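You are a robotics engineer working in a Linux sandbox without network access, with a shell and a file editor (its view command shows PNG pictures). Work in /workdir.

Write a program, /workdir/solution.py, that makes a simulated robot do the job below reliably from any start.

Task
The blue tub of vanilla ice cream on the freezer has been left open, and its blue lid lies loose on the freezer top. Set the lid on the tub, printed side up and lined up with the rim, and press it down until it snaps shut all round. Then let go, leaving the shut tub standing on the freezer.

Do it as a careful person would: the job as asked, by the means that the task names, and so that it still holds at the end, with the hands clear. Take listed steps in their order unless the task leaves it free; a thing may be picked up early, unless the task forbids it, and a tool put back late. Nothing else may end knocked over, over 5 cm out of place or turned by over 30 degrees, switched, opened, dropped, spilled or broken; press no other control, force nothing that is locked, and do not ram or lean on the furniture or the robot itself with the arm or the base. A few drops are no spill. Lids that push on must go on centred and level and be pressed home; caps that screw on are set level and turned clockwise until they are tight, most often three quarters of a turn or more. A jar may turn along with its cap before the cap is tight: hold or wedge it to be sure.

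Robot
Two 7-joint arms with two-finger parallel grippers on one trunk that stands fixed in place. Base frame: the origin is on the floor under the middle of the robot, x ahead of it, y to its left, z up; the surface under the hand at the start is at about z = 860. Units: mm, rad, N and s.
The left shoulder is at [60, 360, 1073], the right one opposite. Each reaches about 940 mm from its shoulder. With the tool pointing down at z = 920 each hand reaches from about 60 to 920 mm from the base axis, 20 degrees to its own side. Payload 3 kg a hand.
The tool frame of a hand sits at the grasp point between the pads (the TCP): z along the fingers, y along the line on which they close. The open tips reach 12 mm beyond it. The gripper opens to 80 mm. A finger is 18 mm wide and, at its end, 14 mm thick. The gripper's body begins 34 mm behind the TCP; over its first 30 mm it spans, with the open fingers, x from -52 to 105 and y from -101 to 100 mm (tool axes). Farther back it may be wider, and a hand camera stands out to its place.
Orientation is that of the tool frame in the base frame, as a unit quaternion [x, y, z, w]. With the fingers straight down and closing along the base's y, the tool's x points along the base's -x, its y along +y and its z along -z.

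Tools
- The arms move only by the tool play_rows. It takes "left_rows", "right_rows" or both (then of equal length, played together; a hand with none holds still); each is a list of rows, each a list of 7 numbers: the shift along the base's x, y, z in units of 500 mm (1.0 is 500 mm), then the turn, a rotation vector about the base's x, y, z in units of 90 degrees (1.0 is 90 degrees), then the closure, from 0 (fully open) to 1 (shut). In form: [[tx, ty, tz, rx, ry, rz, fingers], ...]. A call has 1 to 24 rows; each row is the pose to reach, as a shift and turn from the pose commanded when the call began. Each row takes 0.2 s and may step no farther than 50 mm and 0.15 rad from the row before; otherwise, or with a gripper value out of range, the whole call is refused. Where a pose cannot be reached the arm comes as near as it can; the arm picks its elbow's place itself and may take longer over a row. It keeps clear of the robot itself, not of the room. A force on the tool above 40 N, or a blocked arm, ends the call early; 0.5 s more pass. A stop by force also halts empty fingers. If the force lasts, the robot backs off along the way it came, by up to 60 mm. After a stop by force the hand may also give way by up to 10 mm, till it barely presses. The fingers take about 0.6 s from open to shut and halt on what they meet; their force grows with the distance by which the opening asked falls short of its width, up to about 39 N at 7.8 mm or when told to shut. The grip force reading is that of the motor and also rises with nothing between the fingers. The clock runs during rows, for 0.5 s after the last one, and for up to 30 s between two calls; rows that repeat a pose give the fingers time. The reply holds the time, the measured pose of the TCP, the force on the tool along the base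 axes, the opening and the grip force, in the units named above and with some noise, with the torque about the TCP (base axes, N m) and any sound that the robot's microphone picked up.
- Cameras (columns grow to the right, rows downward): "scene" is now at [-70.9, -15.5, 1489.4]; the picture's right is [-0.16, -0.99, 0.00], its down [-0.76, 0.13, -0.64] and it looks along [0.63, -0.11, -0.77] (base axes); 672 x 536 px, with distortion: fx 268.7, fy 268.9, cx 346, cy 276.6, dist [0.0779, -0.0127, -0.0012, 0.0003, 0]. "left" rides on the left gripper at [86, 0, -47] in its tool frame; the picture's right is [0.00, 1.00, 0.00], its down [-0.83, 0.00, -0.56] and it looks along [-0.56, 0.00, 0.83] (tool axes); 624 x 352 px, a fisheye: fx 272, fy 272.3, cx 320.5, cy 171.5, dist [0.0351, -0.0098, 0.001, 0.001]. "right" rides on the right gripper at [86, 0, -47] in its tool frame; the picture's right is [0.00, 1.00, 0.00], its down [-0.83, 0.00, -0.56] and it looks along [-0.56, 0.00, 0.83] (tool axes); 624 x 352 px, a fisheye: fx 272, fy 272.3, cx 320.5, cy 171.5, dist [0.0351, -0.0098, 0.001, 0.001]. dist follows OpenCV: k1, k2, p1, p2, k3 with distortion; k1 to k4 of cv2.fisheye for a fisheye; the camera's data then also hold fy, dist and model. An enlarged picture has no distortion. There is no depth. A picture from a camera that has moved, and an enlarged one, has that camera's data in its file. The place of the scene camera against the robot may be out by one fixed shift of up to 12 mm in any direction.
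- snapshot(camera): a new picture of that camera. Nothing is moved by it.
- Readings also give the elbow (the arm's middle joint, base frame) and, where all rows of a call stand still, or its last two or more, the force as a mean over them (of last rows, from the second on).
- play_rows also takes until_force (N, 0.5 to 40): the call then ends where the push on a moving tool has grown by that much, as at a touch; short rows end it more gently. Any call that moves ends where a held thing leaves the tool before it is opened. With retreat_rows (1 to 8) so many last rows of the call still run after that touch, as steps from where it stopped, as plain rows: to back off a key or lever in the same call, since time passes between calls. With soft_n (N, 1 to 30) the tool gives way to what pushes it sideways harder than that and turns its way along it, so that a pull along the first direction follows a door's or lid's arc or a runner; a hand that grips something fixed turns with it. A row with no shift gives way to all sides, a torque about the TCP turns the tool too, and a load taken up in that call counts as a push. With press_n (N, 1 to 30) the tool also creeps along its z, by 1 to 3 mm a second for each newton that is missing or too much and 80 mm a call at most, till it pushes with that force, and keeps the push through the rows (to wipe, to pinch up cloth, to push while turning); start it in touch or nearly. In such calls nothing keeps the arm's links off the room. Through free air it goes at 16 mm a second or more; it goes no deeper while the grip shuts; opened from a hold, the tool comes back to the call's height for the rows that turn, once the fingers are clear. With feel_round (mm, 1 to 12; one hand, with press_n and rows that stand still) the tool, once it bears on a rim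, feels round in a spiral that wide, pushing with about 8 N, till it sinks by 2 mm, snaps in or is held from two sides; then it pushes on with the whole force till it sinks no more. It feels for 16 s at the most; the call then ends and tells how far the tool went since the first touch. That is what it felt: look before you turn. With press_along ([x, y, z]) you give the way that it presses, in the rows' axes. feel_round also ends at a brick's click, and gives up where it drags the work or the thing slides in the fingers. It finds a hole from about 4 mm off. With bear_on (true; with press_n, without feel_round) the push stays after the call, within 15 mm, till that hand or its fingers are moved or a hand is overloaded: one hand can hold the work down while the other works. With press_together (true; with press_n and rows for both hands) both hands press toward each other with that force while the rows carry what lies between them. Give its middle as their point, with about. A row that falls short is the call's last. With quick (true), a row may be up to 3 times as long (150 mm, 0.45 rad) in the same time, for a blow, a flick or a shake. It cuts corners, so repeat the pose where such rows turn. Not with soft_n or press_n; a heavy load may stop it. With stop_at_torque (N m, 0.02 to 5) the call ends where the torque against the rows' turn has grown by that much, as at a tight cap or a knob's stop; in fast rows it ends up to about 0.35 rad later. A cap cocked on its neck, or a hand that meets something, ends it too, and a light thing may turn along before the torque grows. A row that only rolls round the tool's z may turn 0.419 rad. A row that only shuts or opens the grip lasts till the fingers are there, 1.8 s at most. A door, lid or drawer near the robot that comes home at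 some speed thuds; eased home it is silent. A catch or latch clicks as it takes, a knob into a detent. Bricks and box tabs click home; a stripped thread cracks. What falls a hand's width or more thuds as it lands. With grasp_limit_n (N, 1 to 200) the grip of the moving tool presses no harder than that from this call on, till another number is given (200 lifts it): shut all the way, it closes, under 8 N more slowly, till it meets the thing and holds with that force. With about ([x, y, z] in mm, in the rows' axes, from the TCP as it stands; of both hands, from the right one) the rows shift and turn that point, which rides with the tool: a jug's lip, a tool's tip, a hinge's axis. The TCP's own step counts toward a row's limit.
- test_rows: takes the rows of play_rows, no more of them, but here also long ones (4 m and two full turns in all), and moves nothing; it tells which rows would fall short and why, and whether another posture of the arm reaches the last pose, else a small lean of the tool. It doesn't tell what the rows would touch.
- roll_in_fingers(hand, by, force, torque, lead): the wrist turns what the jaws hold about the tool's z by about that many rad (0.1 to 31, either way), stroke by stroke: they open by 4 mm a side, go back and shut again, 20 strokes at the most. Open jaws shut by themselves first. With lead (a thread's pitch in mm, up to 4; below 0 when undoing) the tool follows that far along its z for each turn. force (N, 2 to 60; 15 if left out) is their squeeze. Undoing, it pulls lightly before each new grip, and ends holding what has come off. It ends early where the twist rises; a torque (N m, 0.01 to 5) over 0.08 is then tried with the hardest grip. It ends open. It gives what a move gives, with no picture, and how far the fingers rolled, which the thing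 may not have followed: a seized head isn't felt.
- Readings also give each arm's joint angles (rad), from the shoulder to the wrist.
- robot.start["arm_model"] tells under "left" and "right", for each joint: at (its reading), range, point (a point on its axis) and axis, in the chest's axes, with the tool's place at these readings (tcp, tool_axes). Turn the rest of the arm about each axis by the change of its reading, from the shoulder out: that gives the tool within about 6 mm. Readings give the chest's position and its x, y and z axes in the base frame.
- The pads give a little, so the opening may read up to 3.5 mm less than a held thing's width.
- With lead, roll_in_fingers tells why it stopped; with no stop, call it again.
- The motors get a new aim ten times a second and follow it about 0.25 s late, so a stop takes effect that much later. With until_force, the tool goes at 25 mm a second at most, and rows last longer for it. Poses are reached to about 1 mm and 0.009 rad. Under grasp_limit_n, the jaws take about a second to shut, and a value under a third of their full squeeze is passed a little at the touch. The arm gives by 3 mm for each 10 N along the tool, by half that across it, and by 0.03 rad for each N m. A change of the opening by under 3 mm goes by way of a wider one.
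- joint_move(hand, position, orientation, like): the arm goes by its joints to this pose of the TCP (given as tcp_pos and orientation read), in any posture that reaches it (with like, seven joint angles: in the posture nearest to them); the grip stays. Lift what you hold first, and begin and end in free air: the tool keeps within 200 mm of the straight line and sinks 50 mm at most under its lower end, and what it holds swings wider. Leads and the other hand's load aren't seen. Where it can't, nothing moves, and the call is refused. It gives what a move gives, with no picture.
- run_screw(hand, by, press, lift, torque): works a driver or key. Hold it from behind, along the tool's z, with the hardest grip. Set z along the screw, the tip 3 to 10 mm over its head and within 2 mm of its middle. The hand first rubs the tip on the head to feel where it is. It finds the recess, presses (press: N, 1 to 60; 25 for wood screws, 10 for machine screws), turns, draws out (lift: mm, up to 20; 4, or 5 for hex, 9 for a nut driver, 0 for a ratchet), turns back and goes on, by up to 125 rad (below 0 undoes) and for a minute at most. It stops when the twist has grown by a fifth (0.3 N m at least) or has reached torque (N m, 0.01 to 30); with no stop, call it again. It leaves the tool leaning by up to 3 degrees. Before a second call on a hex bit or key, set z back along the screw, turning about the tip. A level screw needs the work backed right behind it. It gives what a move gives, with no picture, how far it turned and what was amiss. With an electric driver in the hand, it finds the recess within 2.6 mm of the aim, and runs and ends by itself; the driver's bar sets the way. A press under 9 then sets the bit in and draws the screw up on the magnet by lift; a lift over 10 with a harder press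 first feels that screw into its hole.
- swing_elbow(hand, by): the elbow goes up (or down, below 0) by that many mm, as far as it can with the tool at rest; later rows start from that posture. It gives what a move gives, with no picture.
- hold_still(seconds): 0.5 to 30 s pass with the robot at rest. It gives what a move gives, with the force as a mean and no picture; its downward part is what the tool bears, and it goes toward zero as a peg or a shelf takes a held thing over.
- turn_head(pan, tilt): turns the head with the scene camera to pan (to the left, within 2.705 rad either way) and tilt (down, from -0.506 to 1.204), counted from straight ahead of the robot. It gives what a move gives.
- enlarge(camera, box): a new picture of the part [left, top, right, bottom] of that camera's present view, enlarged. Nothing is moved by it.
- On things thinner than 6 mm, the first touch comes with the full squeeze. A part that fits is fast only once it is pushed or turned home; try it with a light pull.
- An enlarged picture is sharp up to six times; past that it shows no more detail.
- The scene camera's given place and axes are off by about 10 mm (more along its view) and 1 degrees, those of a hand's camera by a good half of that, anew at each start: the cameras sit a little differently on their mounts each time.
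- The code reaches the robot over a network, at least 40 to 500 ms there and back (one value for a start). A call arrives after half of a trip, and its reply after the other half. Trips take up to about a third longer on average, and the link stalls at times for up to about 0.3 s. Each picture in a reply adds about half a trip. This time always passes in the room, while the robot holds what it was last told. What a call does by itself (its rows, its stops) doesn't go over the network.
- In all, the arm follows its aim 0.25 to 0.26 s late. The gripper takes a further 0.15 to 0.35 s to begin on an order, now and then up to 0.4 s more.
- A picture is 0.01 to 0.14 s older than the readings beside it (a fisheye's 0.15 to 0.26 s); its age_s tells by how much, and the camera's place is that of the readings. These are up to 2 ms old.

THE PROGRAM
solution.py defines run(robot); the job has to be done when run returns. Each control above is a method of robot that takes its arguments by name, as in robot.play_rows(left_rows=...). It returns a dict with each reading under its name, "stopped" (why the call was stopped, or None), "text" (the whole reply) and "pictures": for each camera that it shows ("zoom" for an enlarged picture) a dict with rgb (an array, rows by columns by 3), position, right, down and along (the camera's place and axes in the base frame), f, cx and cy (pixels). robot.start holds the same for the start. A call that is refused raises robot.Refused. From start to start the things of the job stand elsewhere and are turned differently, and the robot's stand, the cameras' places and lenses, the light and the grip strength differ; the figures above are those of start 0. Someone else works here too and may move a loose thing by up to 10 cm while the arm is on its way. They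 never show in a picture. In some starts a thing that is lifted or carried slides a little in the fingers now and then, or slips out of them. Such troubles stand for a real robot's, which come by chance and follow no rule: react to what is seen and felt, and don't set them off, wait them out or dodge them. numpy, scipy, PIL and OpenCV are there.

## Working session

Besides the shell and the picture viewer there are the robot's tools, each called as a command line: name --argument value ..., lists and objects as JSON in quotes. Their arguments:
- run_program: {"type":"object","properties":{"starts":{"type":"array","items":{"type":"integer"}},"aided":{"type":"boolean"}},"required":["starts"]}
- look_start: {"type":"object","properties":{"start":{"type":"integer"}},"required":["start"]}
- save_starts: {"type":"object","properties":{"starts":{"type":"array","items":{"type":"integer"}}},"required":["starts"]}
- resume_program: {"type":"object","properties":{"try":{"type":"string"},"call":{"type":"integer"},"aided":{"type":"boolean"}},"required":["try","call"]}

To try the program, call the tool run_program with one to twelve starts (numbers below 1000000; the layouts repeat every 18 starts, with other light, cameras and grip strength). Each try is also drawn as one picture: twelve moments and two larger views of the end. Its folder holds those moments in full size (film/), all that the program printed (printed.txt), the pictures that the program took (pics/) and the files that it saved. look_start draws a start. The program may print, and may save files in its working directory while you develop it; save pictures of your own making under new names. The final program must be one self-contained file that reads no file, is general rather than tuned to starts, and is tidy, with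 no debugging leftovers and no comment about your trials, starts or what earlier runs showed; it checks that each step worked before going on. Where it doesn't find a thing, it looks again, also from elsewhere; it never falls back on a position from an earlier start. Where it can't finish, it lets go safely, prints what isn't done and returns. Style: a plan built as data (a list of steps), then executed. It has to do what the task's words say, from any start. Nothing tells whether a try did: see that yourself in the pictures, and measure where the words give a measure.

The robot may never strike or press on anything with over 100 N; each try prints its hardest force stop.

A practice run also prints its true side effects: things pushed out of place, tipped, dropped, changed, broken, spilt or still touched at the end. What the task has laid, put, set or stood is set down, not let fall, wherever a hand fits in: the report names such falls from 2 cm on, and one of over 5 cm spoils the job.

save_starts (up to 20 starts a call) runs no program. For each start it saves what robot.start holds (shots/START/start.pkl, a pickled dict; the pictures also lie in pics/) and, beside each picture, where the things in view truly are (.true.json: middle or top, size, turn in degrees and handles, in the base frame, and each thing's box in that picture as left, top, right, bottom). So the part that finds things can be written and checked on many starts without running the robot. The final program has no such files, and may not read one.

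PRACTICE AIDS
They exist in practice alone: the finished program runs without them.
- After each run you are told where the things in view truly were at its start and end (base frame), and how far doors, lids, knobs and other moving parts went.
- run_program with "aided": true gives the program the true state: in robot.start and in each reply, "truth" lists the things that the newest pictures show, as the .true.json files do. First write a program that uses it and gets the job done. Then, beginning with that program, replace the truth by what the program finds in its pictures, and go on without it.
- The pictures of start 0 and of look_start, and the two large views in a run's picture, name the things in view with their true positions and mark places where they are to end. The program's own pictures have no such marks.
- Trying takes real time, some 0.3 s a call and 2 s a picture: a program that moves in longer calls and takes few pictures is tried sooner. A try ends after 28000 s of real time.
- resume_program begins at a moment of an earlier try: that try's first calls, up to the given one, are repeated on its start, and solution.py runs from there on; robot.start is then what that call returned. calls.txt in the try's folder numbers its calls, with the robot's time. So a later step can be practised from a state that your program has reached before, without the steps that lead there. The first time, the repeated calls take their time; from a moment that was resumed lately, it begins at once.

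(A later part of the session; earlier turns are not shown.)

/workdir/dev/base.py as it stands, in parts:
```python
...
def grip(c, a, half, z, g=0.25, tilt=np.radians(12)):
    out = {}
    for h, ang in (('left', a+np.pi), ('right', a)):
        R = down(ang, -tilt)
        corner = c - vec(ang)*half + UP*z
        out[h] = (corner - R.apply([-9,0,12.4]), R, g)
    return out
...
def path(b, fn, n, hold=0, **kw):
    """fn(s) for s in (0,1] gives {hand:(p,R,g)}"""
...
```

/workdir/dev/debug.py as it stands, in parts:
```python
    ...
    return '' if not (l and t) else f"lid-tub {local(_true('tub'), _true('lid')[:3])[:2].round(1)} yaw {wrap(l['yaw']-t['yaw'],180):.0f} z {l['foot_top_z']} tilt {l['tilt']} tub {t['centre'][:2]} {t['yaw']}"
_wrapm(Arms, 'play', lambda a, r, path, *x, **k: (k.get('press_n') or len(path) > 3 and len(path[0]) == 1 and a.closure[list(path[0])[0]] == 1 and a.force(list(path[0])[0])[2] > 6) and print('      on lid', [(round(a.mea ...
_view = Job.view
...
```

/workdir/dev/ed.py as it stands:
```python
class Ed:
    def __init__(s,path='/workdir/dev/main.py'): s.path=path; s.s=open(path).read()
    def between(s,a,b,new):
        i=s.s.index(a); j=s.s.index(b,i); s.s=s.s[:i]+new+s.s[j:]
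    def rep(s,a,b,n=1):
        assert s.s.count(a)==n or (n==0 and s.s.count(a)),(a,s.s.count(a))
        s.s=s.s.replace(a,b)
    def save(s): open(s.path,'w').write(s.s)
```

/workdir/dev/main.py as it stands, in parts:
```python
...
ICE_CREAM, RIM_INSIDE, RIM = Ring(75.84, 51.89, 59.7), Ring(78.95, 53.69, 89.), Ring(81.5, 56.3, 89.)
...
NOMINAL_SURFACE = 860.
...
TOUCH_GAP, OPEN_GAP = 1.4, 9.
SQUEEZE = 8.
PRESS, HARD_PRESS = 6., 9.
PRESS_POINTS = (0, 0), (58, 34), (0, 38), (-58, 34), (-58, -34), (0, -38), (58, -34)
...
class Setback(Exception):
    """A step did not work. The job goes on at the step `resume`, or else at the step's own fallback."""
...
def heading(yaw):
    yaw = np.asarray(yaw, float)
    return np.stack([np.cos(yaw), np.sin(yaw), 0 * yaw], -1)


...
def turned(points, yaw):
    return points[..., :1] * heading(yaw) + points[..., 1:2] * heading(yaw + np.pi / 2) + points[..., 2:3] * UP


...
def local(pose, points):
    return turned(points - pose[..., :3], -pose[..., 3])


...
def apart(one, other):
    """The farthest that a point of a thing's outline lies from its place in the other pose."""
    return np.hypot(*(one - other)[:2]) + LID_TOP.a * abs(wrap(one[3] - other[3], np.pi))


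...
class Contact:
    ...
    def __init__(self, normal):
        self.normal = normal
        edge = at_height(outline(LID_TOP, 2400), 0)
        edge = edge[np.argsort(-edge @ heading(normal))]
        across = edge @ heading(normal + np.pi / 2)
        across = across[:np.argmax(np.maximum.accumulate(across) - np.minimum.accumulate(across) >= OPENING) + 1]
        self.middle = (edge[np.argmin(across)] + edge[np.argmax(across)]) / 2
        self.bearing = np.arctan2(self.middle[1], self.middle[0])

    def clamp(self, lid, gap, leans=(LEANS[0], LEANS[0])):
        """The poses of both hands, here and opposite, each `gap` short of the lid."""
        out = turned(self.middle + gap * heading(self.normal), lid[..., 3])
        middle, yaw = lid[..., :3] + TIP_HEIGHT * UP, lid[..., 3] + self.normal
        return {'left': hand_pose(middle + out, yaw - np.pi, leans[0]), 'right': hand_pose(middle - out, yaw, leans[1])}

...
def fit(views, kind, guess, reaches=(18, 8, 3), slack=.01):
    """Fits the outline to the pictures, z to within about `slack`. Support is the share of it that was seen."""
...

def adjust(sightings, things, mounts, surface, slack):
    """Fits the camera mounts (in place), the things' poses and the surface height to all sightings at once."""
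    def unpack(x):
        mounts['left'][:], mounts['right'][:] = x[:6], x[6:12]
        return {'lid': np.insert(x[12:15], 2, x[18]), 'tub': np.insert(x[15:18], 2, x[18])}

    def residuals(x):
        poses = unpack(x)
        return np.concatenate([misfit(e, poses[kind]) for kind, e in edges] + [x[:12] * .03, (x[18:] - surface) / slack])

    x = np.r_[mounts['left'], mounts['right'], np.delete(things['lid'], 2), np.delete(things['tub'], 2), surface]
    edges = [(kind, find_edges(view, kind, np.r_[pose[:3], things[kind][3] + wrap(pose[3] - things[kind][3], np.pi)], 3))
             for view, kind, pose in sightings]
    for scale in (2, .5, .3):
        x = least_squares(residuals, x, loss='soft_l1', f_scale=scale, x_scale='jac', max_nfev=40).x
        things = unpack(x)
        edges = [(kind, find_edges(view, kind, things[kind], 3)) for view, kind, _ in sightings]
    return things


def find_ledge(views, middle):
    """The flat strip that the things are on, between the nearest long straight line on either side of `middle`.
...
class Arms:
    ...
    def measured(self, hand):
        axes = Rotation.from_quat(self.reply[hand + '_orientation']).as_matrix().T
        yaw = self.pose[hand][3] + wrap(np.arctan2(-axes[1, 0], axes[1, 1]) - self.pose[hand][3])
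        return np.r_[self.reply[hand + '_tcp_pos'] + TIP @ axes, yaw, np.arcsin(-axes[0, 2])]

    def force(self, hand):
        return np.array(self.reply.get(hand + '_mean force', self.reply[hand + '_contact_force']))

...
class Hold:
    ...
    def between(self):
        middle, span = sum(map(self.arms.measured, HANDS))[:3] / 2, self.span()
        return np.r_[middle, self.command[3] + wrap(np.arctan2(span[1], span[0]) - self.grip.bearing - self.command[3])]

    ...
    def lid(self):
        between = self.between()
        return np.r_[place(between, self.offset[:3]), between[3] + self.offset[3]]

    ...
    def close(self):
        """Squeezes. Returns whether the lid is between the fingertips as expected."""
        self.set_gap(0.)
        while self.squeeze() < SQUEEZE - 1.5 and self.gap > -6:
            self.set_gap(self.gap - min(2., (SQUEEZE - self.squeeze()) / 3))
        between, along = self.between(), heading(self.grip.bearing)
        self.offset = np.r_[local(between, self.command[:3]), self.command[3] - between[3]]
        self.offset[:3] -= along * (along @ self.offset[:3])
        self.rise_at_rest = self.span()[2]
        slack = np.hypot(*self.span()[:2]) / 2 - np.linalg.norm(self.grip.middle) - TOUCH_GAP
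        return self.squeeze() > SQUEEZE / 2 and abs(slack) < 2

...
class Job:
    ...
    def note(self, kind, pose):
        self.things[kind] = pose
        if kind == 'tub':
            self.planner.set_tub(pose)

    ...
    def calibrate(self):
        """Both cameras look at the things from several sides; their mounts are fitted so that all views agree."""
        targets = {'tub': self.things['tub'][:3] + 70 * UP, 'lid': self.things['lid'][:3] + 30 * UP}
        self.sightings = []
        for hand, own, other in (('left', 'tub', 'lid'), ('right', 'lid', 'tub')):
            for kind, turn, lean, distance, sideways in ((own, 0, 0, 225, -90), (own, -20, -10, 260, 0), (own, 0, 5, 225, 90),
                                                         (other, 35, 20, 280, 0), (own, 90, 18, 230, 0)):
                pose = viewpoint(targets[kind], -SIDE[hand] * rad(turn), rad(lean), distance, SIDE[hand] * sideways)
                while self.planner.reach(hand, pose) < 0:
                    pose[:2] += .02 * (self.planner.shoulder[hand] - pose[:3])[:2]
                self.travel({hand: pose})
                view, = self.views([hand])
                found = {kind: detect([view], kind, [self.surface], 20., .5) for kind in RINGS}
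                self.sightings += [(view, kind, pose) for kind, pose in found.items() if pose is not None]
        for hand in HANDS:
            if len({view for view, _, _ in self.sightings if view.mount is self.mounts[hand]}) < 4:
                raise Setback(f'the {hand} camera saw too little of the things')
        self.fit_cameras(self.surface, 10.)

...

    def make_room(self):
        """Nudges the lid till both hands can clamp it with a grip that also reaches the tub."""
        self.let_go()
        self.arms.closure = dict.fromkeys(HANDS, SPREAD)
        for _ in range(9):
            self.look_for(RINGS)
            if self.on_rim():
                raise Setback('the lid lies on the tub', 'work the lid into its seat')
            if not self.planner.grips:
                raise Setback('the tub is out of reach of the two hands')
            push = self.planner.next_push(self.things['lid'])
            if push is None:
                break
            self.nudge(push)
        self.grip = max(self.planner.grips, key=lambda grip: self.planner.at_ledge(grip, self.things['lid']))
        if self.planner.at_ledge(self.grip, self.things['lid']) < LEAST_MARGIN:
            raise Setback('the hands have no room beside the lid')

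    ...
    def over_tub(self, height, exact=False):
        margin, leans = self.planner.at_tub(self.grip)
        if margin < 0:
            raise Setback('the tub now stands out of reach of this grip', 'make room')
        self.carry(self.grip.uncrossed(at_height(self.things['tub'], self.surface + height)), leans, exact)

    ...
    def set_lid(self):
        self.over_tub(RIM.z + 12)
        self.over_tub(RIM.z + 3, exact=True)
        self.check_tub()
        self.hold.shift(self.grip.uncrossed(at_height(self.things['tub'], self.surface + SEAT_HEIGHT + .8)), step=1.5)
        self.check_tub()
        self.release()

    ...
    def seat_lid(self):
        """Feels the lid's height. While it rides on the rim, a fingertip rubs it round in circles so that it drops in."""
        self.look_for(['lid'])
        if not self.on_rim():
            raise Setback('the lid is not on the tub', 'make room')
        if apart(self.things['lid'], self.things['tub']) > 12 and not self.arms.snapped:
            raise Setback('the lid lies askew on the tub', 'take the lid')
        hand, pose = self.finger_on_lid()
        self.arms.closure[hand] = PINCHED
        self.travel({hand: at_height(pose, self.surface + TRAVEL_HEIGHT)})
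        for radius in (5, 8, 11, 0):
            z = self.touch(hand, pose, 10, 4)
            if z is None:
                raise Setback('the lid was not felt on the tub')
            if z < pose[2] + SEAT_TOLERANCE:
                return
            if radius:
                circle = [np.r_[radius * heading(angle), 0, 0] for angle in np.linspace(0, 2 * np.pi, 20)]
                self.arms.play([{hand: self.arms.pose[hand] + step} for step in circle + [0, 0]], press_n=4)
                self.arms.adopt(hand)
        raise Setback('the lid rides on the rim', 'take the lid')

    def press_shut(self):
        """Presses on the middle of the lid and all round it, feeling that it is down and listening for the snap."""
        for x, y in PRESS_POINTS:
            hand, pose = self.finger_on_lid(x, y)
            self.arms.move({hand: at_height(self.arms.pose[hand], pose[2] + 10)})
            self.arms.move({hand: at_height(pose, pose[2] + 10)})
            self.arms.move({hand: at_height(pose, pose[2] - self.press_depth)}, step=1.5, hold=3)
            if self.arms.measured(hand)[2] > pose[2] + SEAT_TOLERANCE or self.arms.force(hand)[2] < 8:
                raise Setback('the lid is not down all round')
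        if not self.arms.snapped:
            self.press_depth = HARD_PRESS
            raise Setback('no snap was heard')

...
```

```bash
cd /workdir && python - <<'EOF'
import sys; sys.path.insert(0,'dev')
from ed import Ed
e=Ed()
e.between("        self.fit_cameras(self.surface, 10.)","    def make_room(self):",'''        self.fit_cameras()

    def fit_cameras(self):
        things = adjust(self.sightings, self.things, self.mounts)
        refits = [(view, kind, fit([view], kind, things[kind], (3,))) for view, kind, _ in self.sightings]
        agreed = [kind for _, kind, seen in refits if seen.support > .4 and apart(seen.pose, things[kind]) < 2.5]
        if len(agreed) < len(refits) - 1 or len(set(agreed)) < 2:
            for mount in self.mounts.values():
                mount[:] = 0
            raise Setback('the pictures do not agree on where the things are')
        self.planner.surface = things['lid'][2]
        for kind, pose in things.items():
            self.note(kind, pose)

    def survey(self):
        """Finds the front and the back of the ledge that the things are on."""
        ledge = find_ledge({view for view, _, _ in self.sightings}, (self.things['lid'] + self.things['tub'])[:3] / 2)
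        if ledge is None or ledge[1] < 150:
            raise Setback('the edges of the freezer top were not found')
        self.planner.ledge, self.planner.depth, self.planner.home = *ledge, self.things['lid']

''')
e.rep("def adjust(sightings, things, mounts, surface, slack):","def adjust(sightings, things, mounts):")
e.rep("[x[:12] * .03, (x[18:] - surface) / slack])","[x[:12] * .03, (x[18:] - NOMINAL_SURFACE) / 10])")
e.rep("np.delete(things['tub'], 2), surface]","np.delete(things['tub'], 2), NOMINAL_SURFACE]")
e.rep('''        """The poses of both hands, here and opposite, each `gap` short of the lid."""
        out = turned(self.middle + gap * heading(self.normal), lid[..., 3])
''','''        """The poses of both hands, here and opposite, each `gap` short of the lid. They squeeze toward each other."""
        standoff = max(gap, TOUCH_GAP) * heading(self.normal) + min(gap - TOUCH_GAP, 0) * heading(self.bearing)
        out = turned(self.middle + standoff, lid[..., 3])
''')
e.rep("        self.bearing = np.arctan2(self.middle[1], self.middle[0])\n","        self.bearing = np.arctan2(self.middle[1], self.middle[0])\n        self.at_corner = abs(np.sin(2 * normal)) > .5\n")
e.rep('''        between, along = self.between(), heading(self.grip.bearing)
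        self.offset = np.r_[local(between, self.command[:3]), self.command[3] - between[3]]
        self.offset[:3] -= along * (along @ self.offset[:3])
''','''        between, across = self.between(), heading(self.grip.bearing + np.pi / 2)
        self.offset[2] = self.command[2] - between[2]
        if not self.grip.at_corner:
            self.offset += np.r_[across * (across @ local(between, self.command[:3])), self.command[3] - between[3]]
''')
e.rep('''"""Squeezes. Returns whether the lid is between the fingertips as expected."""''','''"""Squeezes. Returns whether the lid is between the fingertips as expected.

        Held by its corners the lid centres itself; held by its sides it stays where it was seen along them."""''')
e.rep("SQUEEZE = 8.","SQUEEZE = 12.")
e.rep("and self.gap > -6:","and self.gap > -8:")
e.rep("PRESS, HARD_PRESS = 6., 9.","PRESS, HARD_PRESS = 8., 11.")
e.rep("self.arms.force(hand)[2] < 8:","self.arms.force(hand)[2] < 6:")
e.rep("for radius in (5, 8, 11, 0):","for radius in (5, 8, 0):")
e.rep("self.over_tub(RIM.z + 3, exact=True)","self.over_tub(RIM.z + 4, exact=True)")
e.save()
d=Ed('dev/debug.py')
d.rep("print('      on lid', [(round(a.measured(h)[2] - 860, 1), a.force(h).round(1).tolist()) for h in path[0]], k))","print('      on lid', *[f'{a.measured(h)[2] - 860:.1f} {a.force(h)[2]:.0f}N' for h in path[0]], k or ''))")
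d.save()
EOF
cat > dev/sum.py <<'EOF'
import sys,glob,re
for run in sorted(sum((glob.glob(f'runs/{a}*') for a in sys.argv[1:]),[])):
    L=open(run+'/printed.txt').read().split('\n'); g=lambda w:[l.strip() for l in L if w in l]
    i=[k for k,l in enumerate(L) if 'mounts' in l]
    cal=' '.join(re.search(r'err (.*)',L[k]).group(1) for k in (i[-1]-2,i[-1]-1)) if i else ''
    print(run[5:],'cal',cal,'pushes',len([l for l in g('   push') if 'None' not in l]),'|',*[re.sub(r'close |offset ','',l) for l in g('   close')])
    for l in g('== set the')+g('== work'): print('     ',re.sub(r' t=.*cpu=\d+','',l))
    print('      like',[l[5:] for l in g('   like')],'touch',[l[6:] for l in g('   touch')],'press',[l.split()[3] for l in g('on lid') if 'press_n' not in l],'snap' if g('snap') else 'NO SNAP',L[-2] if len(L)>1 else '')
    for l in g('Could not')+[l for l in g('      !') if 'snap' not in l]+g('Error'): print('      >>>',l[:200])
EOF
cat dev/main.py dev/debug.py > solution.py && python -c "import sys;sys.path.insert(0,'.');import solution"
```

```text
(no output)
```

run_program --starts '[19,27,32,30,24,35]' --aided true

```text
start 19: the program ran to its end; ended at 444 s after 252 calls; force stops 1, the hardest at 40 N; side effects: none; picture: runs/022_start19/film.png
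truly, at the start (base frame, mm): ice cream tub middle [674.0, 21.0, 905.0], turned 12.0 degrees; lid middle [700.0, -150.0, 865.0], turned -90.0 degrees
truly, at the end (base frame, mm): ice cream tub middle [674.0, 20.0, 905.0], turned 12.0 degrees; lid middle [673.0, 20.0, 949.0], turned -168.0 degrees
truly, parts that move: left chest thermostat dial turns from 0 (shut) to 180 (open) degrees: 90 at the start, 90 to 90 on the way, 90 at the end; left freezer lid turns from 0 (shut) to 56 (open) degrees: -0 at the start, -0 to -0 on the way, -0 at the end; left carton flap turns from 0 (shut) to 190 (open) degrees: 234.1 at the start, 234.1 to 234.1 on the way, 234.1 at the end; front carton flap turns from 0 (shut) to 190 (open) degrees: 255.9 at the start, 255.9 to 255.9 on the way, 255.9 at the end
note tub [673.8, 21.6, -0.7, 11.9]  err [-0.2, 0.6, -0.7, -0.1]
== set the lid on the rim t=323.3 call=170 cpu=13 lid-tub [0.2 1. ] yaw -1 z [1024.0, 1035.0] tilt 1 tub [674.0, 21.0] 12.0
   held [674.0, 21.8, 91.7, 11.7]  err [-0.0, -0.2, -0.3, 1.7]
   like 0.82
   like 0.94
   held [674.6, 21.9, 85.9, 11.9]  err [-0.4, -0.1, 0.9, 1.9]
   like 0.65
Could not set the lid on the rim: the tub is no longer under the lid
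== bring the lid over the tub t=337.9 call=183 cpu=13 lid-tub [1.2 0.8] yaw -2 z [945.0, 959.0] tilt 2 tub [674.0, 21.0] 12.0
   held [673.0, 22.0, 163.9, 12.2]  err [-0.0, -0.0, 1.9, 1.2]
   note tub [673.9, 21.7, -0.7, 11.9]  err [-0.1, 0.7, -0.7, -0.1]
== set the lid on the rim t=343.2 call=188 cpu=13 lid-tub [-0.8  1.2] yaw -1 z [1022.0, 1038.0] tilt 2 tub [674.0, 21.0] 12.0
   held [673.8, 21.8, 92.9, 12.0]  err [-0.2, -0.2, 1.9, 1.0]
   like 0.89
   like 0.94
   held [674.2, 22.1, 86.1, 12.1]  err [0.2, 0.1, 1.1, 1.1]
   like 0.68
Could not set the lid on the rim: the tub is no longer under the lid
== bring the lid over the tub t=355.5 call=199 cpu=13 lid-tub [0.2 1. ] yaw -1 z [945.0, 959.0] tilt 2 tub [674.0, 21.0] 12.0
   held [674.1, 21.1, 164.1, 12.3]  err [0.1, 0.1, 3.1, 1.3]
   note tub [673.9, 21.7, -0.7, 12.0]  err [-0.1, 0.7, -0.7, 0.0]
== set the lid on the rim t=360.9 call=204 cpu=13 lid-tub [0. 0.] yaw -1 z [1021.0, 1038.0] tilt 2 tub [674.0, 21.0] 12.0
   held [674.1, 21.9, 92.3, 11.9]  err [0.1, -0.1, 2.3, 1.9]
   like 0.85
   like 0.94
   held [674.0, 21.1, 87.6, 11.2]  err [0.0, 0.1, -0.4, 1.2]
   like 0.77
   like 0.92
   note lid [674.0, 21.1, 87.6, 11.2]  err [0.0, 0.1, -0.4, 1.2]
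== work the lid into its seat t=380.1 call=219 cpu=14 lid-tub [-1.   0.2] yaw 0 z [945.0, 954.0] tilt 0 tub [673.0, 20.0] 12.0
   note lid [672.1, 20.1, 86.3, 11.5]  err [0.1, 0.1, 1.3, -0.5]
      ! 226 395.8 ['heard: snap']
   touch 94.33
== press the lid shut t=395.8 call=226 cpu=14 lid-tub [-1.   0.2] yaw 0 z [945.0, 954.0] tilt 0 tub [673.0, 20.0] 12.0
      on lid 93.9 16N 
      on lid 93.8 15N 
      on lid 93.8 14N 
      on lid 93.8 18N 
      on lid 93.7 14N 
      on lid 93.7 13N 
      on lid 93.9 13N 
== see that the tub stands shut t=436.3 call=247 cpu=14 lid-tub [-1.   0.2] yaw 0 z [945.0, 954.0] tilt 0 tub [674.0, 20.0] 12.0
   note lid [672.6, 20.2, 86.3, 11.4]  err [-0.4, 0.2, 1.3, -0.6]
== take the hands away t=441.2 call=251 cpu=15 lid-tub [-1.   0.2] yaw 0 z [945.0, 954.0] tilt 0 tub [674.0, 20.0] 12.0
The tub is shut.

start 27: the program ran to its end; ended at 282 s after 149 calls; force stops 0; side effects: none; picture: runs/022_start27/film.png
truly, at the start (base frame, mm): ice cream tub middle [742.0, 73.0, 905.0], turned -55.0 degrees; lid middle [750.0, -150.0, 865.0], turned -90.0 degrees
truly, at the end (base frame, mm): ice cream tub middle [741.0, 73.0, 905.0], turned -55.0 degrees; lid middle [741.0, 74.0, 949.0], turned -56.0 degrees
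truly, parts that move: left chest thermostat dial turns from 0 (shut) to 180 (open) degrees: 90 at the start, 90 to 90 on the way, 90 at the end; left freezer lid turns from 0 (shut) to 56 (open) degrees: -0 at the start, -0 to -0 on the way, -0 at the end; left carton flap turns from 0 (shut) to 190 (open) degrees: 234.1 at the start, 234.1 to 234.1 on the way, 234.1 at the end
)
   note lid [664.2, -129.6, -0.1, 91.4]  err [0.2, 1.4, -0.1, 0.4]
   note lid [663.4, -131.2, -0.1, 90.9]  err [-0.6, -0.2, -0.1, -0.1]
   note tub [742.7, 73.5, -0.1, 126.1]  err [0.7, 0.5, -0.1, 1.1]
   push ('right', -44, 3, [671.7, -160.0, -0.1, 90.9])
   note lid [671.7, -160.0, -0.1, 90.9]  err [-0.3, 2.0, -0.1, -1.1]
   note lid [671.6, -161.7, -0.1, 92.0]  err [-0.4, 0.3, -0.1, -0.0]
   note tub [742.5, 73.5, -0.1, 126.3]  err [0.5, 0.5, -0.1, 1.3]
   push ('right', 47, 5, [626.0, -200.4, -0.1, 108.8])
   note lid [626.0, -200.4, -0.1, 108.8]  err [1.0, 0.6, -0.1, 1.8]
   note lid [624.4, -201.2, -0.1, 106.3]  err [-0.6, -0.2, -0.1, -0.7]
   note tub [742.6, 73.5, -0.1, 127.0]  err [0.6, 0.5, -0.1, 2.0]
   push None
== take the lid t=161.4 call=78 cpu=9 
   close True grip -45 gap -4.0 F 11.0 slack 1.2 offset [0.0, 0.0, -4.74, 0.0] dz 0.3
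== bring the lid over the tub t=191.2 call=94 cpu=10 lid-tub [ 157.9 -252.2] yaw -16 z [994.0, 1005.0] tilt 0 tub [742.0, 73.0] -55.0
   held [743.2, 73.2, 164.3, 127.0]  err [-0.8, -0.8, 0.3, -1.0]
   note tub [741.5, 73.0, -0.1, 125.6]  err [-0.5, 0.0, -0.1, 0.6]
== set the lid on the rim t=200.6 call=101 cpu=10 lid-tub [0.3 2.2] yaw 3 z [1024.0, 1035.0] tilt 1 tub [742.0, 73.0] -55.0
   held [741.5, 72.9, 93.3, 125.7]  err [-0.5, -0.1, 0.3, -1.3]
   like 0.97
   like 0.95
   held [741.5, 73.1, 87.0, 125.7]  err [-0.5, 0.1, 2.0, -1.3]
   like 0.88
   like 0.91
   note lid [741.5, 73.1, 87.0, 125.7]  err [-0.5, 0.1, 2.0, -1.3]
== work the lid into its seat t=218.9 call=116 cpu=10 lid-tub [0. 0.] yaw -1 z [945.0, 954.0] tilt 0 tub [741.0, 74.0] -55.0
   note lid [738.9, 73.7, 86.9, 123.9]  err [-2.1, -0.3, 1.9, -0.1]
      ! 123 235.1 ['heard: snap']
   touch 94.06
== press the lid shut t=235.1 call=123 cpu=10 lid-tub [0. 0.] yaw -1 z [945.0, 954.0] tilt 0 tub [741.0, 74.0] -55.0
      on lid 94.1 13N 
      on lid 93.8 14N 
      on lid 93.9 13N 
      on lid 93.9 12N 
      ! 137 259.3 ['left hand out of reach, approached as far as the arm can: row 2 (row 2: the arm is stretched; short by 8.0 mm and 0.0 rad)']
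      on lid 94.0 11N 
      on lid 93.9 12N 
      on lid 94.1 12N 
== see that the tub stands shut t=274.6 call=144 cpu=10 lid-tub [-0.8  0.6] yaw -1 z [945.0, 954.0] tilt 0 tub [741.0, 73.0] -55.0
   note lid [738.6, 73.5, 86.9, 124.3]  err [-2.4, -0.5, 1.9, 0.3]
== take the hands away t=278.7 call=148 cpu=10 lid-tub [-0.8  0.6] yaw -1 z [945.0, 954.0] tilt 0 tub [741.0, 73.0] -55.0
The tub is shut.

start 32: the program ran to its end; ended at 293 s after 134 calls; force stops 0; side effects: none; picture: runs/022_start32/film.png
truly, at the start (base frame, mm): ice cream tub middle [709.0, 144.0, 905.0], turned 107.0 degrees; lid middle [700.0, -200.0, 865.0], turned -90.0 degrees
truly, at the end (base frame, mm): ice cream tub middle [710.0, 144.0, 905.0], turned 107.0 degrees; lid middle [710.0, 144.0, 949.0], turned -73.0 degrees
truly, parts that move: left chest thermostat dial turns from 0 (shut) to 180 (open) degrees: 90 at the start, 90 to 90 on the way, 90 at the end; left freezer lid turns from 0 (shut) to 56 (open) degrees: -0 at the start, -0 to -0 on the way, -0 at the end; left carton flap turns from 0 (shut) to 190 (open) degrees: 234.1 at the start, 234.1 to 234.1 on the way, 234.1 at the end
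6, -0.1, -0.1, -1.9, -1.2, 4.3], 'right': [0.1, -0.2, -0.7, 0.0, 6.4, 1.8]} 13
== survey the freezer top t=60.3 call=32 cpu=5 
   ledge ([501.6, -28.4, -1.0, 0.0], 264.0)
== make room t=60.3 call=32 cpu=5 
   note lid [701.0, -200.4, -1.0, 89.8]  err [1.0, -0.4, -1.0, -0.2]
   note tub [710.4, 143.1, -1.0, 107.7]  err [1.4, -0.9, -1.0, 0.7]
   push ('right', 180, 4, [656.4, -194.8, -1.0, 89.8])
   note lid [656.4, -194.8, -1.0, 89.8]  err [-0.6, 0.2, -1.0, -0.2]
   note lid [657.4, -195.5, -1.0, 89.4]  err [0.4, -0.5, -1.0, -0.6]
   note tub [710.2, 143.2, -1.0, 108.1]  err [1.2, -0.8, -1.0, 1.1]
   push ('right', 179, 4, [612.5, -196.3, -1.0, 100.7])
   note lid [612.5, -196.3, -1.0, 100.7]  err [-0.5, 1.7, -1.0, 1.7]
   note lid [614.0, -197.8, -1.0, 98.6]  err [1.0, 0.2, -1.0, -0.4]
   note tub [709.6, 143.2, -1.0, 107.4]  err [0.6, -0.8, -1.0, 0.4]
   push None
== take the lid t=146.0 call=63 cpu=6 
   close True grip 0 gap -4.7 F 12.3 slack 0.15 offset [0.0, 1.0, -5.06, 0.19] dz -0.8
== bring the lid over the tub t=181.8 call=79 cpu=6 lid-tub [-299.3  190.8] yaw -8 z [994.0, 1007.0] tilt 1 tub [709.0, 144.0] 107.0
   held [710.1, 143.4, 164.8, 107.1]  err [-0.9, -0.6, -1.2, 0.1]
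   note tub [710.0, 143.8, -1.0, 107.3]  err [1.0, -0.2, -1.0, 0.3]
== set the lid on the rim t=194.3 call=86 cpu=6 lid-tub [-0.6 -1.9] yaw 0 z [1026.0, 1036.0] tilt 0 tub [709.0, 144.0] 107.0
   held [710.2, 143.8, 92.2, 107.2]  err [-0.8, -0.2, -0.8, -0.8]
   like 0.96
   like 0.99
   held [709.6, 143.7, 85.5, 107.2]  err [-0.4, -0.3, 0.5, -0.8]
   like 0.97
   like 0.98
   note lid [709.6, 143.7, 85.5, 107.2]  err [-0.4, -0.3, 0.5, -0.8]
== work the lid into its seat t=217.6 call=100 cpu=6 lid-tub [0.3 1. ] yaw 0 z [945.0, 954.0] tilt 0 tub [710.0, 144.0] 107.0
   note lid [708.6, 143.6, 86.0, 107.0]  err [-0.4, -0.4, 1.0, -0.0]
      ! 108 236.9 ['heard: snap']
   touch 94.03
== press the lid shut t=236.9 call=108 cpu=7 lid-tub [0.3 1. ] yaw 0 z [945.0, 954.0] tilt 0 tub [710.0, 144.0] 107.0
      on lid 93.9 14N 
      on lid 93.8 17N 
      on lid 93.9 16N 
      on lid 94.0 15N 
      on lid 93.8 14N 
      on lid 93.9 13N 
      on lid 93.8 16N 
== see that the tub stands shut t=283.1 call=129 cpu=7 lid-tub [0. 0.] yaw 0 z [944.0, 954.0] tilt 0 tub [710.0, 144.0] 107.0
   note lid [709.2, 143.2, 86.0, 106.9]  err [-0.8, -0.8, 1.0, -0.1]
== take the hands away t=288.3 call=133 cpu=7 lid-tub [0. 0.] yaw 0 z [945.0, 954.0] tilt 0 tub [710.0, 144.0] 107.0
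The tub is shut.

start 30: the program ran to its end; ended at 289 s after 163 calls; force stops 0; side effects: none; picture: runs/022_start30/film.png
truly, at the start (base frame, mm): ice cream tub middle [743.0, 51.0, 905.0], turned 50.0 degrees; lid middle [750.0, -200.0, 865.0], turned -90.0 degrees
truly, at the end (base frame, mm): ice cream tub middle [705.0, 136.0, 905.0], turned 47.0 degrees; lid middle [705.0, 135.0, 949.0], turned -131.0 degrees
truly, parts that move: left chest thermostat dial turns from 0 (shut) to 180 (open) degrees: 90 at the start, 90 to 90 on the way, 90 at the end; left freezer lid turns from 0 (shut) to 56 (open) degrees: -0 at the start, -0 to -0 on the way, -0 at the end; left carton flap turns from 0 (shut) to 190 (open) degrees: 234.1 at the start, 234.1 to 234.1 on the way, 234.1 at the end
 take the lid: a hand met something beside the lid
== make room t=138.0 call=70 cpu=7 
   note lid [640.7, -184.7, -0.1, 88.9]  err [-0.3, -0.7, -0.1, -0.1]
   note tub [743.1, 50.1, -0.1, 49.9]  err [0.1, -0.9, -0.1, -0.1]
   push None
== take the lid t=149.1 call=75 cpu=7 
   close True grip 45 gap -3.2 F 10.7 slack 0.91 offset [0.0, 0.0, -4.38, 0.0] dz -0.6
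== bring the lid over the tub t=178.1 call=91 cpu=7 lid-tub [-246.4  -73.6] yaw 38 z [996.0, 1005.0] tilt 0 tub [743.0, 51.0] 50.0
   held [743.7, 51.0, 164.1, 50.1]  err [0.7, 0.0, 0.1, 1.1]
   note tub [743.1, 49.9, -0.1, 50.1]  err [0.1, -1.1, -0.1, 0.1]
== set the lid on the rim t=188.2 call=98 cpu=7 lid-tub [0. 0.] yaw -1 z [1024.0, 1035.0] tilt 0 tub [743.0, 51.0] 50.0
   held [742.8, 50.4, 92.3, 50.0]  err [-0.2, -0.6, 0.3, 1.0]
   like 0.16
Could not set the lid on the rim: the tub is no longer under the lid
== bring the lid over the tub t=198.5 call=107 cpu=7 lid-tub [-39.2 -85. ] yaw 1 z [952.0, 963.0] tilt 0 tub [706.0, 137.0] 48.0
   held [744.4, 49.8, 164.8, 49.8]  err [0.4, -0.2, -0.2, 0.8]
   note tub [706.4, 136.4, -0.1, 47.1]  err [0.4, -0.6, -0.1, -0.9]
   held [704.9, 135.3, 166.4, 46.8]  err [-0.1, 0.3, 0.4, 0.8]
   note tub [706.4, 136.5, -0.1, 48.0]  err [0.4, -0.5, -0.1, 0.0]
== set the lid on the rim t=207.7 call=116 cpu=7 lid-tub [-2.2 -0.6] yaw -2 z [1026.0, 1037.0] tilt 0 tub [706.0, 137.0] 48.0
   held [706.7, 136.5, 92.8, 48.0]  err [0.7, -0.5, 0.8, 1.0]
   like 0.96
   like 0.9
   held [706.1, 136.4, 86.8, 47.4]  err [0.1, -0.6, 1.8, 0.4]
   like 0.86
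   like 0.86
   note lid [706.1, 136.4, 86.8, 47.4]  err [0.1, -0.6, 1.8, 0.4]
== work the lid into its seat t=225.0 call=130 cpu=8 lid-tub [-0.7 -0.7] yaw 1 z [945.0, 954.0] tilt 0 tub [705.0, 136.0] 48.0
   note lid [704.2, 134.8, 86.9, 48.9]  err [-0.8, -0.2, 1.9, -0.1]
      ! 137 240.5 ['heard: snap']
   touch 94.13
== press the lid shut t=240.5 call=137 cpu=8 lid-tub [-0.7 -0.7] yaw 1 z [945.0, 954.0] tilt 0 tub [705.0, 136.0] 48.0
      on lid 93.9 13N 
      on lid 93.9 13N 
      on lid 94.0 11N 
      on lid 93.7 13N 
      on lid 94.0 14N 
      on lid 93.9 12N 
      on lid 93.9 11N 
== see that the tub stands shut t=280.5 call=158 cpu=8 lid-tub [-0.7 -0.7] yaw 2 z [945.0, 954.0] tilt 0 tub [705.0, 136.0] 47.0
   note lid [704.4, 134.8, 86.9, 48.3]  err [-0.6, -0.2, 1.9, -0.7]
== take the hands away t=285.6 call=162 cpu=8 lid-tub [-0.7 -0.7] yaw 2 z [945.0, 954.0] tilt 0 tub [705.0, 136.0] 47.0
The tub is shut.

start 24: the program ran to its end; ended at 266 s after 142 calls; force stops 0; side effects: none; picture: runs/022_start24/film.png
truly, at the start (base frame, mm): ice cream tub middle [667.0, 57.0, 905.0], turned 118.0 degrees; lid middle [750.0, -200.0, 865.0], turned -90.0 degrees
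truly, at the end (base frame, mm): ice cream tub middle [667.0, 58.0, 905.0], turned 118.0 degrees; lid middle [667.0, 58.0, 949.0], turned -63.0 degrees
truly, parts that move: left chest thermostat dial turns from 0 (shut) to 180 (open) degrees: 90 at the start, 90 to 90 on the way, 90 at the end; left freezer lid turns from 0 (shut) to 56 (open) degrees: -0 at the start, -0 to -0 on the way, -0 at the end; left carton flap turns from 0 (shut) to 190 (open) degrees: 234.1 at the start, 234.1 to 234.1 on the way, 234.1 at the end; front carton flap turns from 0 (shut) to 190 (open) degrees: 255.9 at the start, 255.9 to 255.9 on the way, 255.9 at the end
s {'left': [-0.1, 0.5, -0.4, 2.7, -2.4, 0.8], 'right': [-0.3, 1.2, -0.6, -1.6, 1.7, 6.8]} 16
== survey the freezer top t=49.0 call=32 cpu=5 
   ledge ([548.7, -72.6, -0.5, 0.0], 266.0)
== make room t=49.0 call=32 cpu=5 
   note lid [749.8, -200.8, -0.5, 89.8]  err [-0.2, -0.8, -0.5, -0.2]
   note tub [667.2, 56.0, -0.5, 117.6]  err [0.2, -1.0, -0.5, -0.4]
   push ('right', 90, 5, [734.1, -258.7, -0.5, 89.8])
   note lid [734.1, -258.7, -0.5, 89.8]  err [-1.9, 1.3, -0.5, -2.2]
   note lid [735.7, -260.9, -0.5, 91.3]  err [-0.3, -0.9, -0.5, -0.7]
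   note tub [667.6, 55.8, -0.5, 117.6]  err [0.6, -1.2, -0.5, -0.4]
   push ('right', 181, 5, [676.1, -265.9, -0.5, 106.3])
   note lid [676.1, -265.9, -0.5, 106.3]  err [-1.9, 2.1, -0.5, 2.3]
   note lid [677.7, -268.9, -0.5, 103.8]  err [-0.3, -0.9, -0.5, -0.2]
   note tub [667.5, 55.9, -0.5, 117.6]  err [0.5, -1.1, -0.5, -0.4]
   push None
== take the lid t=138.2 call=71 cpu=7 
   close True grip 0 gap -5.1 F 11.2 slack 0.21 offset [0.0, 0.62, -4.97, 0.38] dz -0.0
== bring the lid over the tub t=170.7 call=87 cpu=7 lid-tub [-294.4  142.9] yaw -15 z [995.0, 1007.0] tilt 1 tub [667.0, 57.0] 118.0
   held [666.4, 57.1, 165.2, 117.4]  err [-0.6, 0.1, -0.8, 0.4]
   note tub [667.2, 56.1, -0.5, 117.5]  err [0.2, -0.9, -0.5, -0.5]
== set the lid on the rim t=180.4 call=94 cpu=7 lid-tub [0. 0.] yaw -1 z [1026.0, 1036.0] tilt 0 tub [667.0, 57.0] 118.0
   held [667.0, 56.3, 92.7, 117.4]  err [-0.0, 0.3, -0.3, 0.4]
   like 0.98
   like 0.99
   held [667.2, 56.0, 85.4, 117.5]  err [-0.8, -0.0, -1.6, 0.5]
   like 0.94
   like 0.99
   note lid [667.2, 56.0, 85.4, 117.5]  err [-0.8, -0.0, -1.6, 0.5]
== work the lid into its seat t=200.1 call=109 cpu=7 lid-tub [0. 0.] yaw -1 z [945.0, 954.0] tilt 0 tub [666.0, 58.0] 118.0
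   note lid [665.3, 56.8, 86.5, 117.2]  err [-0.7, -1.2, 1.5, 0.2]
      ! 116 216.4 ['heard: snap']
   touch 94.27
== press the lid shut t=216.4 call=116 cpu=8 lid-tub [0. 0.] yaw -1 z [945.0, 954.0] tilt 0 tub [666.0, 58.0] 118.0
      on lid 94.0 15N 
      on lid 94.0 19N 
      on lid 93.9 18N 
      on lid 93.6 14N 
      on lid 93.6 15N 
      on lid 94.1 16N 
      on lid 93.8 18N 
== see that the tub stands shut t=257.2 call=137 cpu=8 lid-tub [0. 0.] yaw -1 z [945.0, 954.0] tilt 0 tub [667.0, 58.0] 118.0
   note lid [665.6, 56.5, 86.5, 117.3]  err [-1.4, -1.5, 1.5, 0.3]
== take the hands away t=261.6 call=141 cpu=8 lid-tub [0. 0.] yaw -1 z [945.0, 954.0] tilt 0 tub [667.0, 58.0] 118.0
The tub is shut.

start 35: the program ran to its end; ended at 280 s after 146 calls; force stops 0; side effects: none; picture: runs/022_start35/film.png
truly, at the start (base frame, mm): ice cream tub middle [695.0, 101.0, 905.0], turned 142.0 degrees; lid middle [750.0, -150.0, 865.0], turned -90.0 degrees
truly, at the end (base frame, mm): ice cream tub middle [695.0, 100.0, 905.0], turned 141.0 degrees; lid middle [694.0, 100.0, 949.0], turned 140.0 degrees
truly, parts that move: left chest thermostat dial turns from 0 (shut) to 180 (open) degrees: 90 at the start, 90 to 90 on the way, 90 at the end; left freezer lid turns from 0 (shut) to 56 (open) degrees: -0 at the start, -0 to -0 on the way, -0 at the end; left carton flap turns from 0 (shut) to 190 (open) degrees: 234.1 at the start, 234.1 to 234.1 on the way, 234.1 at the end
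 [1.2, 1.0, -1.2, 0.7, 3.4, -1.9], 'right': [0.4, 0.9, -0.3, 1.5, -0.7, -13.7]} 15
== survey the freezer top t=53.4 call=32 cpu=5 
   ledge ([548.0, -24.3, -0.3, 0.0], 266.0)
== make room t=53.4 call=32 cpu=5 
   note lid [749.5, -149.8, -0.3, 89.5]  err [-0.5, 0.2, -0.3, -0.5]
   note tub [694.9, 101.2, -0.3, 141.7]  err [-0.1, 0.2, -0.3, -0.3]
   push ('right', 135, 5, [703.0, -112.3, -0.3, 72.7])
   note lid [703.0, -112.3, -0.3, 72.7]  err [-0.0, -1.3, -0.3, -3.3]
   note lid [702.3, -111.1, -0.3, 75.4]  err [-0.7, -0.1, -0.3, -0.6]
   note tub [694.9, 101.4, -0.3, 141.8]  err [-0.1, 0.4, -0.3, -0.2]
   push ('right', 165, 6, [634.7, -79.5, -0.3, 54.4])
   note lid [634.7, -79.5, -0.3, 54.4]  err [-5.3, -5.5, -0.3, -1.6]
   note lid [639.3, -73.7, -0.3, 55.8]  err [-0.7, 0.3, -0.3, -0.2]
   note tub [696.1, 101.3, -0.3, 142.6]  err [1.1, 0.3, -0.3, 0.6]
   push None
== take the lid t=119.2 call=58 cpu=6 
   close True grip 90 gap -3.8 F 12.1 slack 1.12 offset [1.01, -0.0, -5.55, 0.81] dz -2.6
== bring the lid over the tub t=152.0 call=75 cpu=6 lid-tub [-63.  171.6] yaw -87 z [995.0, 1005.0] tilt 0 tub [695.0, 101.0] 142.0
   held [695.9, 102.3, 165.1, -37.0]  err [-0.1, -0.7, -0.9, 2.0]
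   note tub [694.7, 101.4, -0.3, 141.7]  err [-0.3, 0.4, -0.3, -0.3]
== set the lid on the rim t=165.2 call=83 cpu=7 lid-tub [ 0.4 -2.2] yaw -1 z [1026.0, 1037.0] tilt 0 tub [695.0, 101.0] 142.0
   held [694.7, 101.1, 91.9, -38.2]  err [0.7, 0.1, -1.1, 1.8]
   like 0.93
   like 0.99
   held [695.1, 101.1, 85.7, -38.3]  err [0.1, 0.1, -1.3, 1.7]
   like 0.92
   like 0.99
   note lid [695.1, 101.1, 85.7, -38.3]  err [0.1, 0.1, -1.3, 1.7]
== work the lid into its seat t=184.1 call=98 cpu=7 lid-tub [0. 0.] yaw -1 z [945.0, 954.0] tilt 0 tub [694.0, 100.0] 141.0
   note lid [693.3, 99.7, 86.7, 140.5]  err [-0.7, -0.3, 1.7, 0.5]
   touch 94.2
== press the lid shut t=218.0 call=113 cpu=8 lid-tub [0. 0.] yaw -1 z [945.0, 954.0] tilt 0 tub [694.0, 100.0] 141.0
      ! 114 218.9 ['heard: snap']
      on lid 94.0 15N 
      on lid 93.9 18N 
      on lid 93.9 15N 
      on lid 94.0 14N 
      on lid 93.6 13N 
      on lid 94.1 14N 
      on lid 93.8 17N 
== see that the tub stands shut t=258.3 call=134 cpu=8 lid-tub [0.8 0.6] yaw -1 z [945.0, 954.0] tilt 0 tub [695.0, 100.0] 141.0
   note lid [693.7, 99.6, 86.7, 140.5]  err [-0.3, -0.4, 1.7, 0.5]
== take the hands away t=276.0 call=145 cpu=9 lid-tub [0.8 0.6] yaw -1 z [945.0, 954.0] tilt 0 tub [695.0, 100.0] 141.0
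The tub is shut.
```

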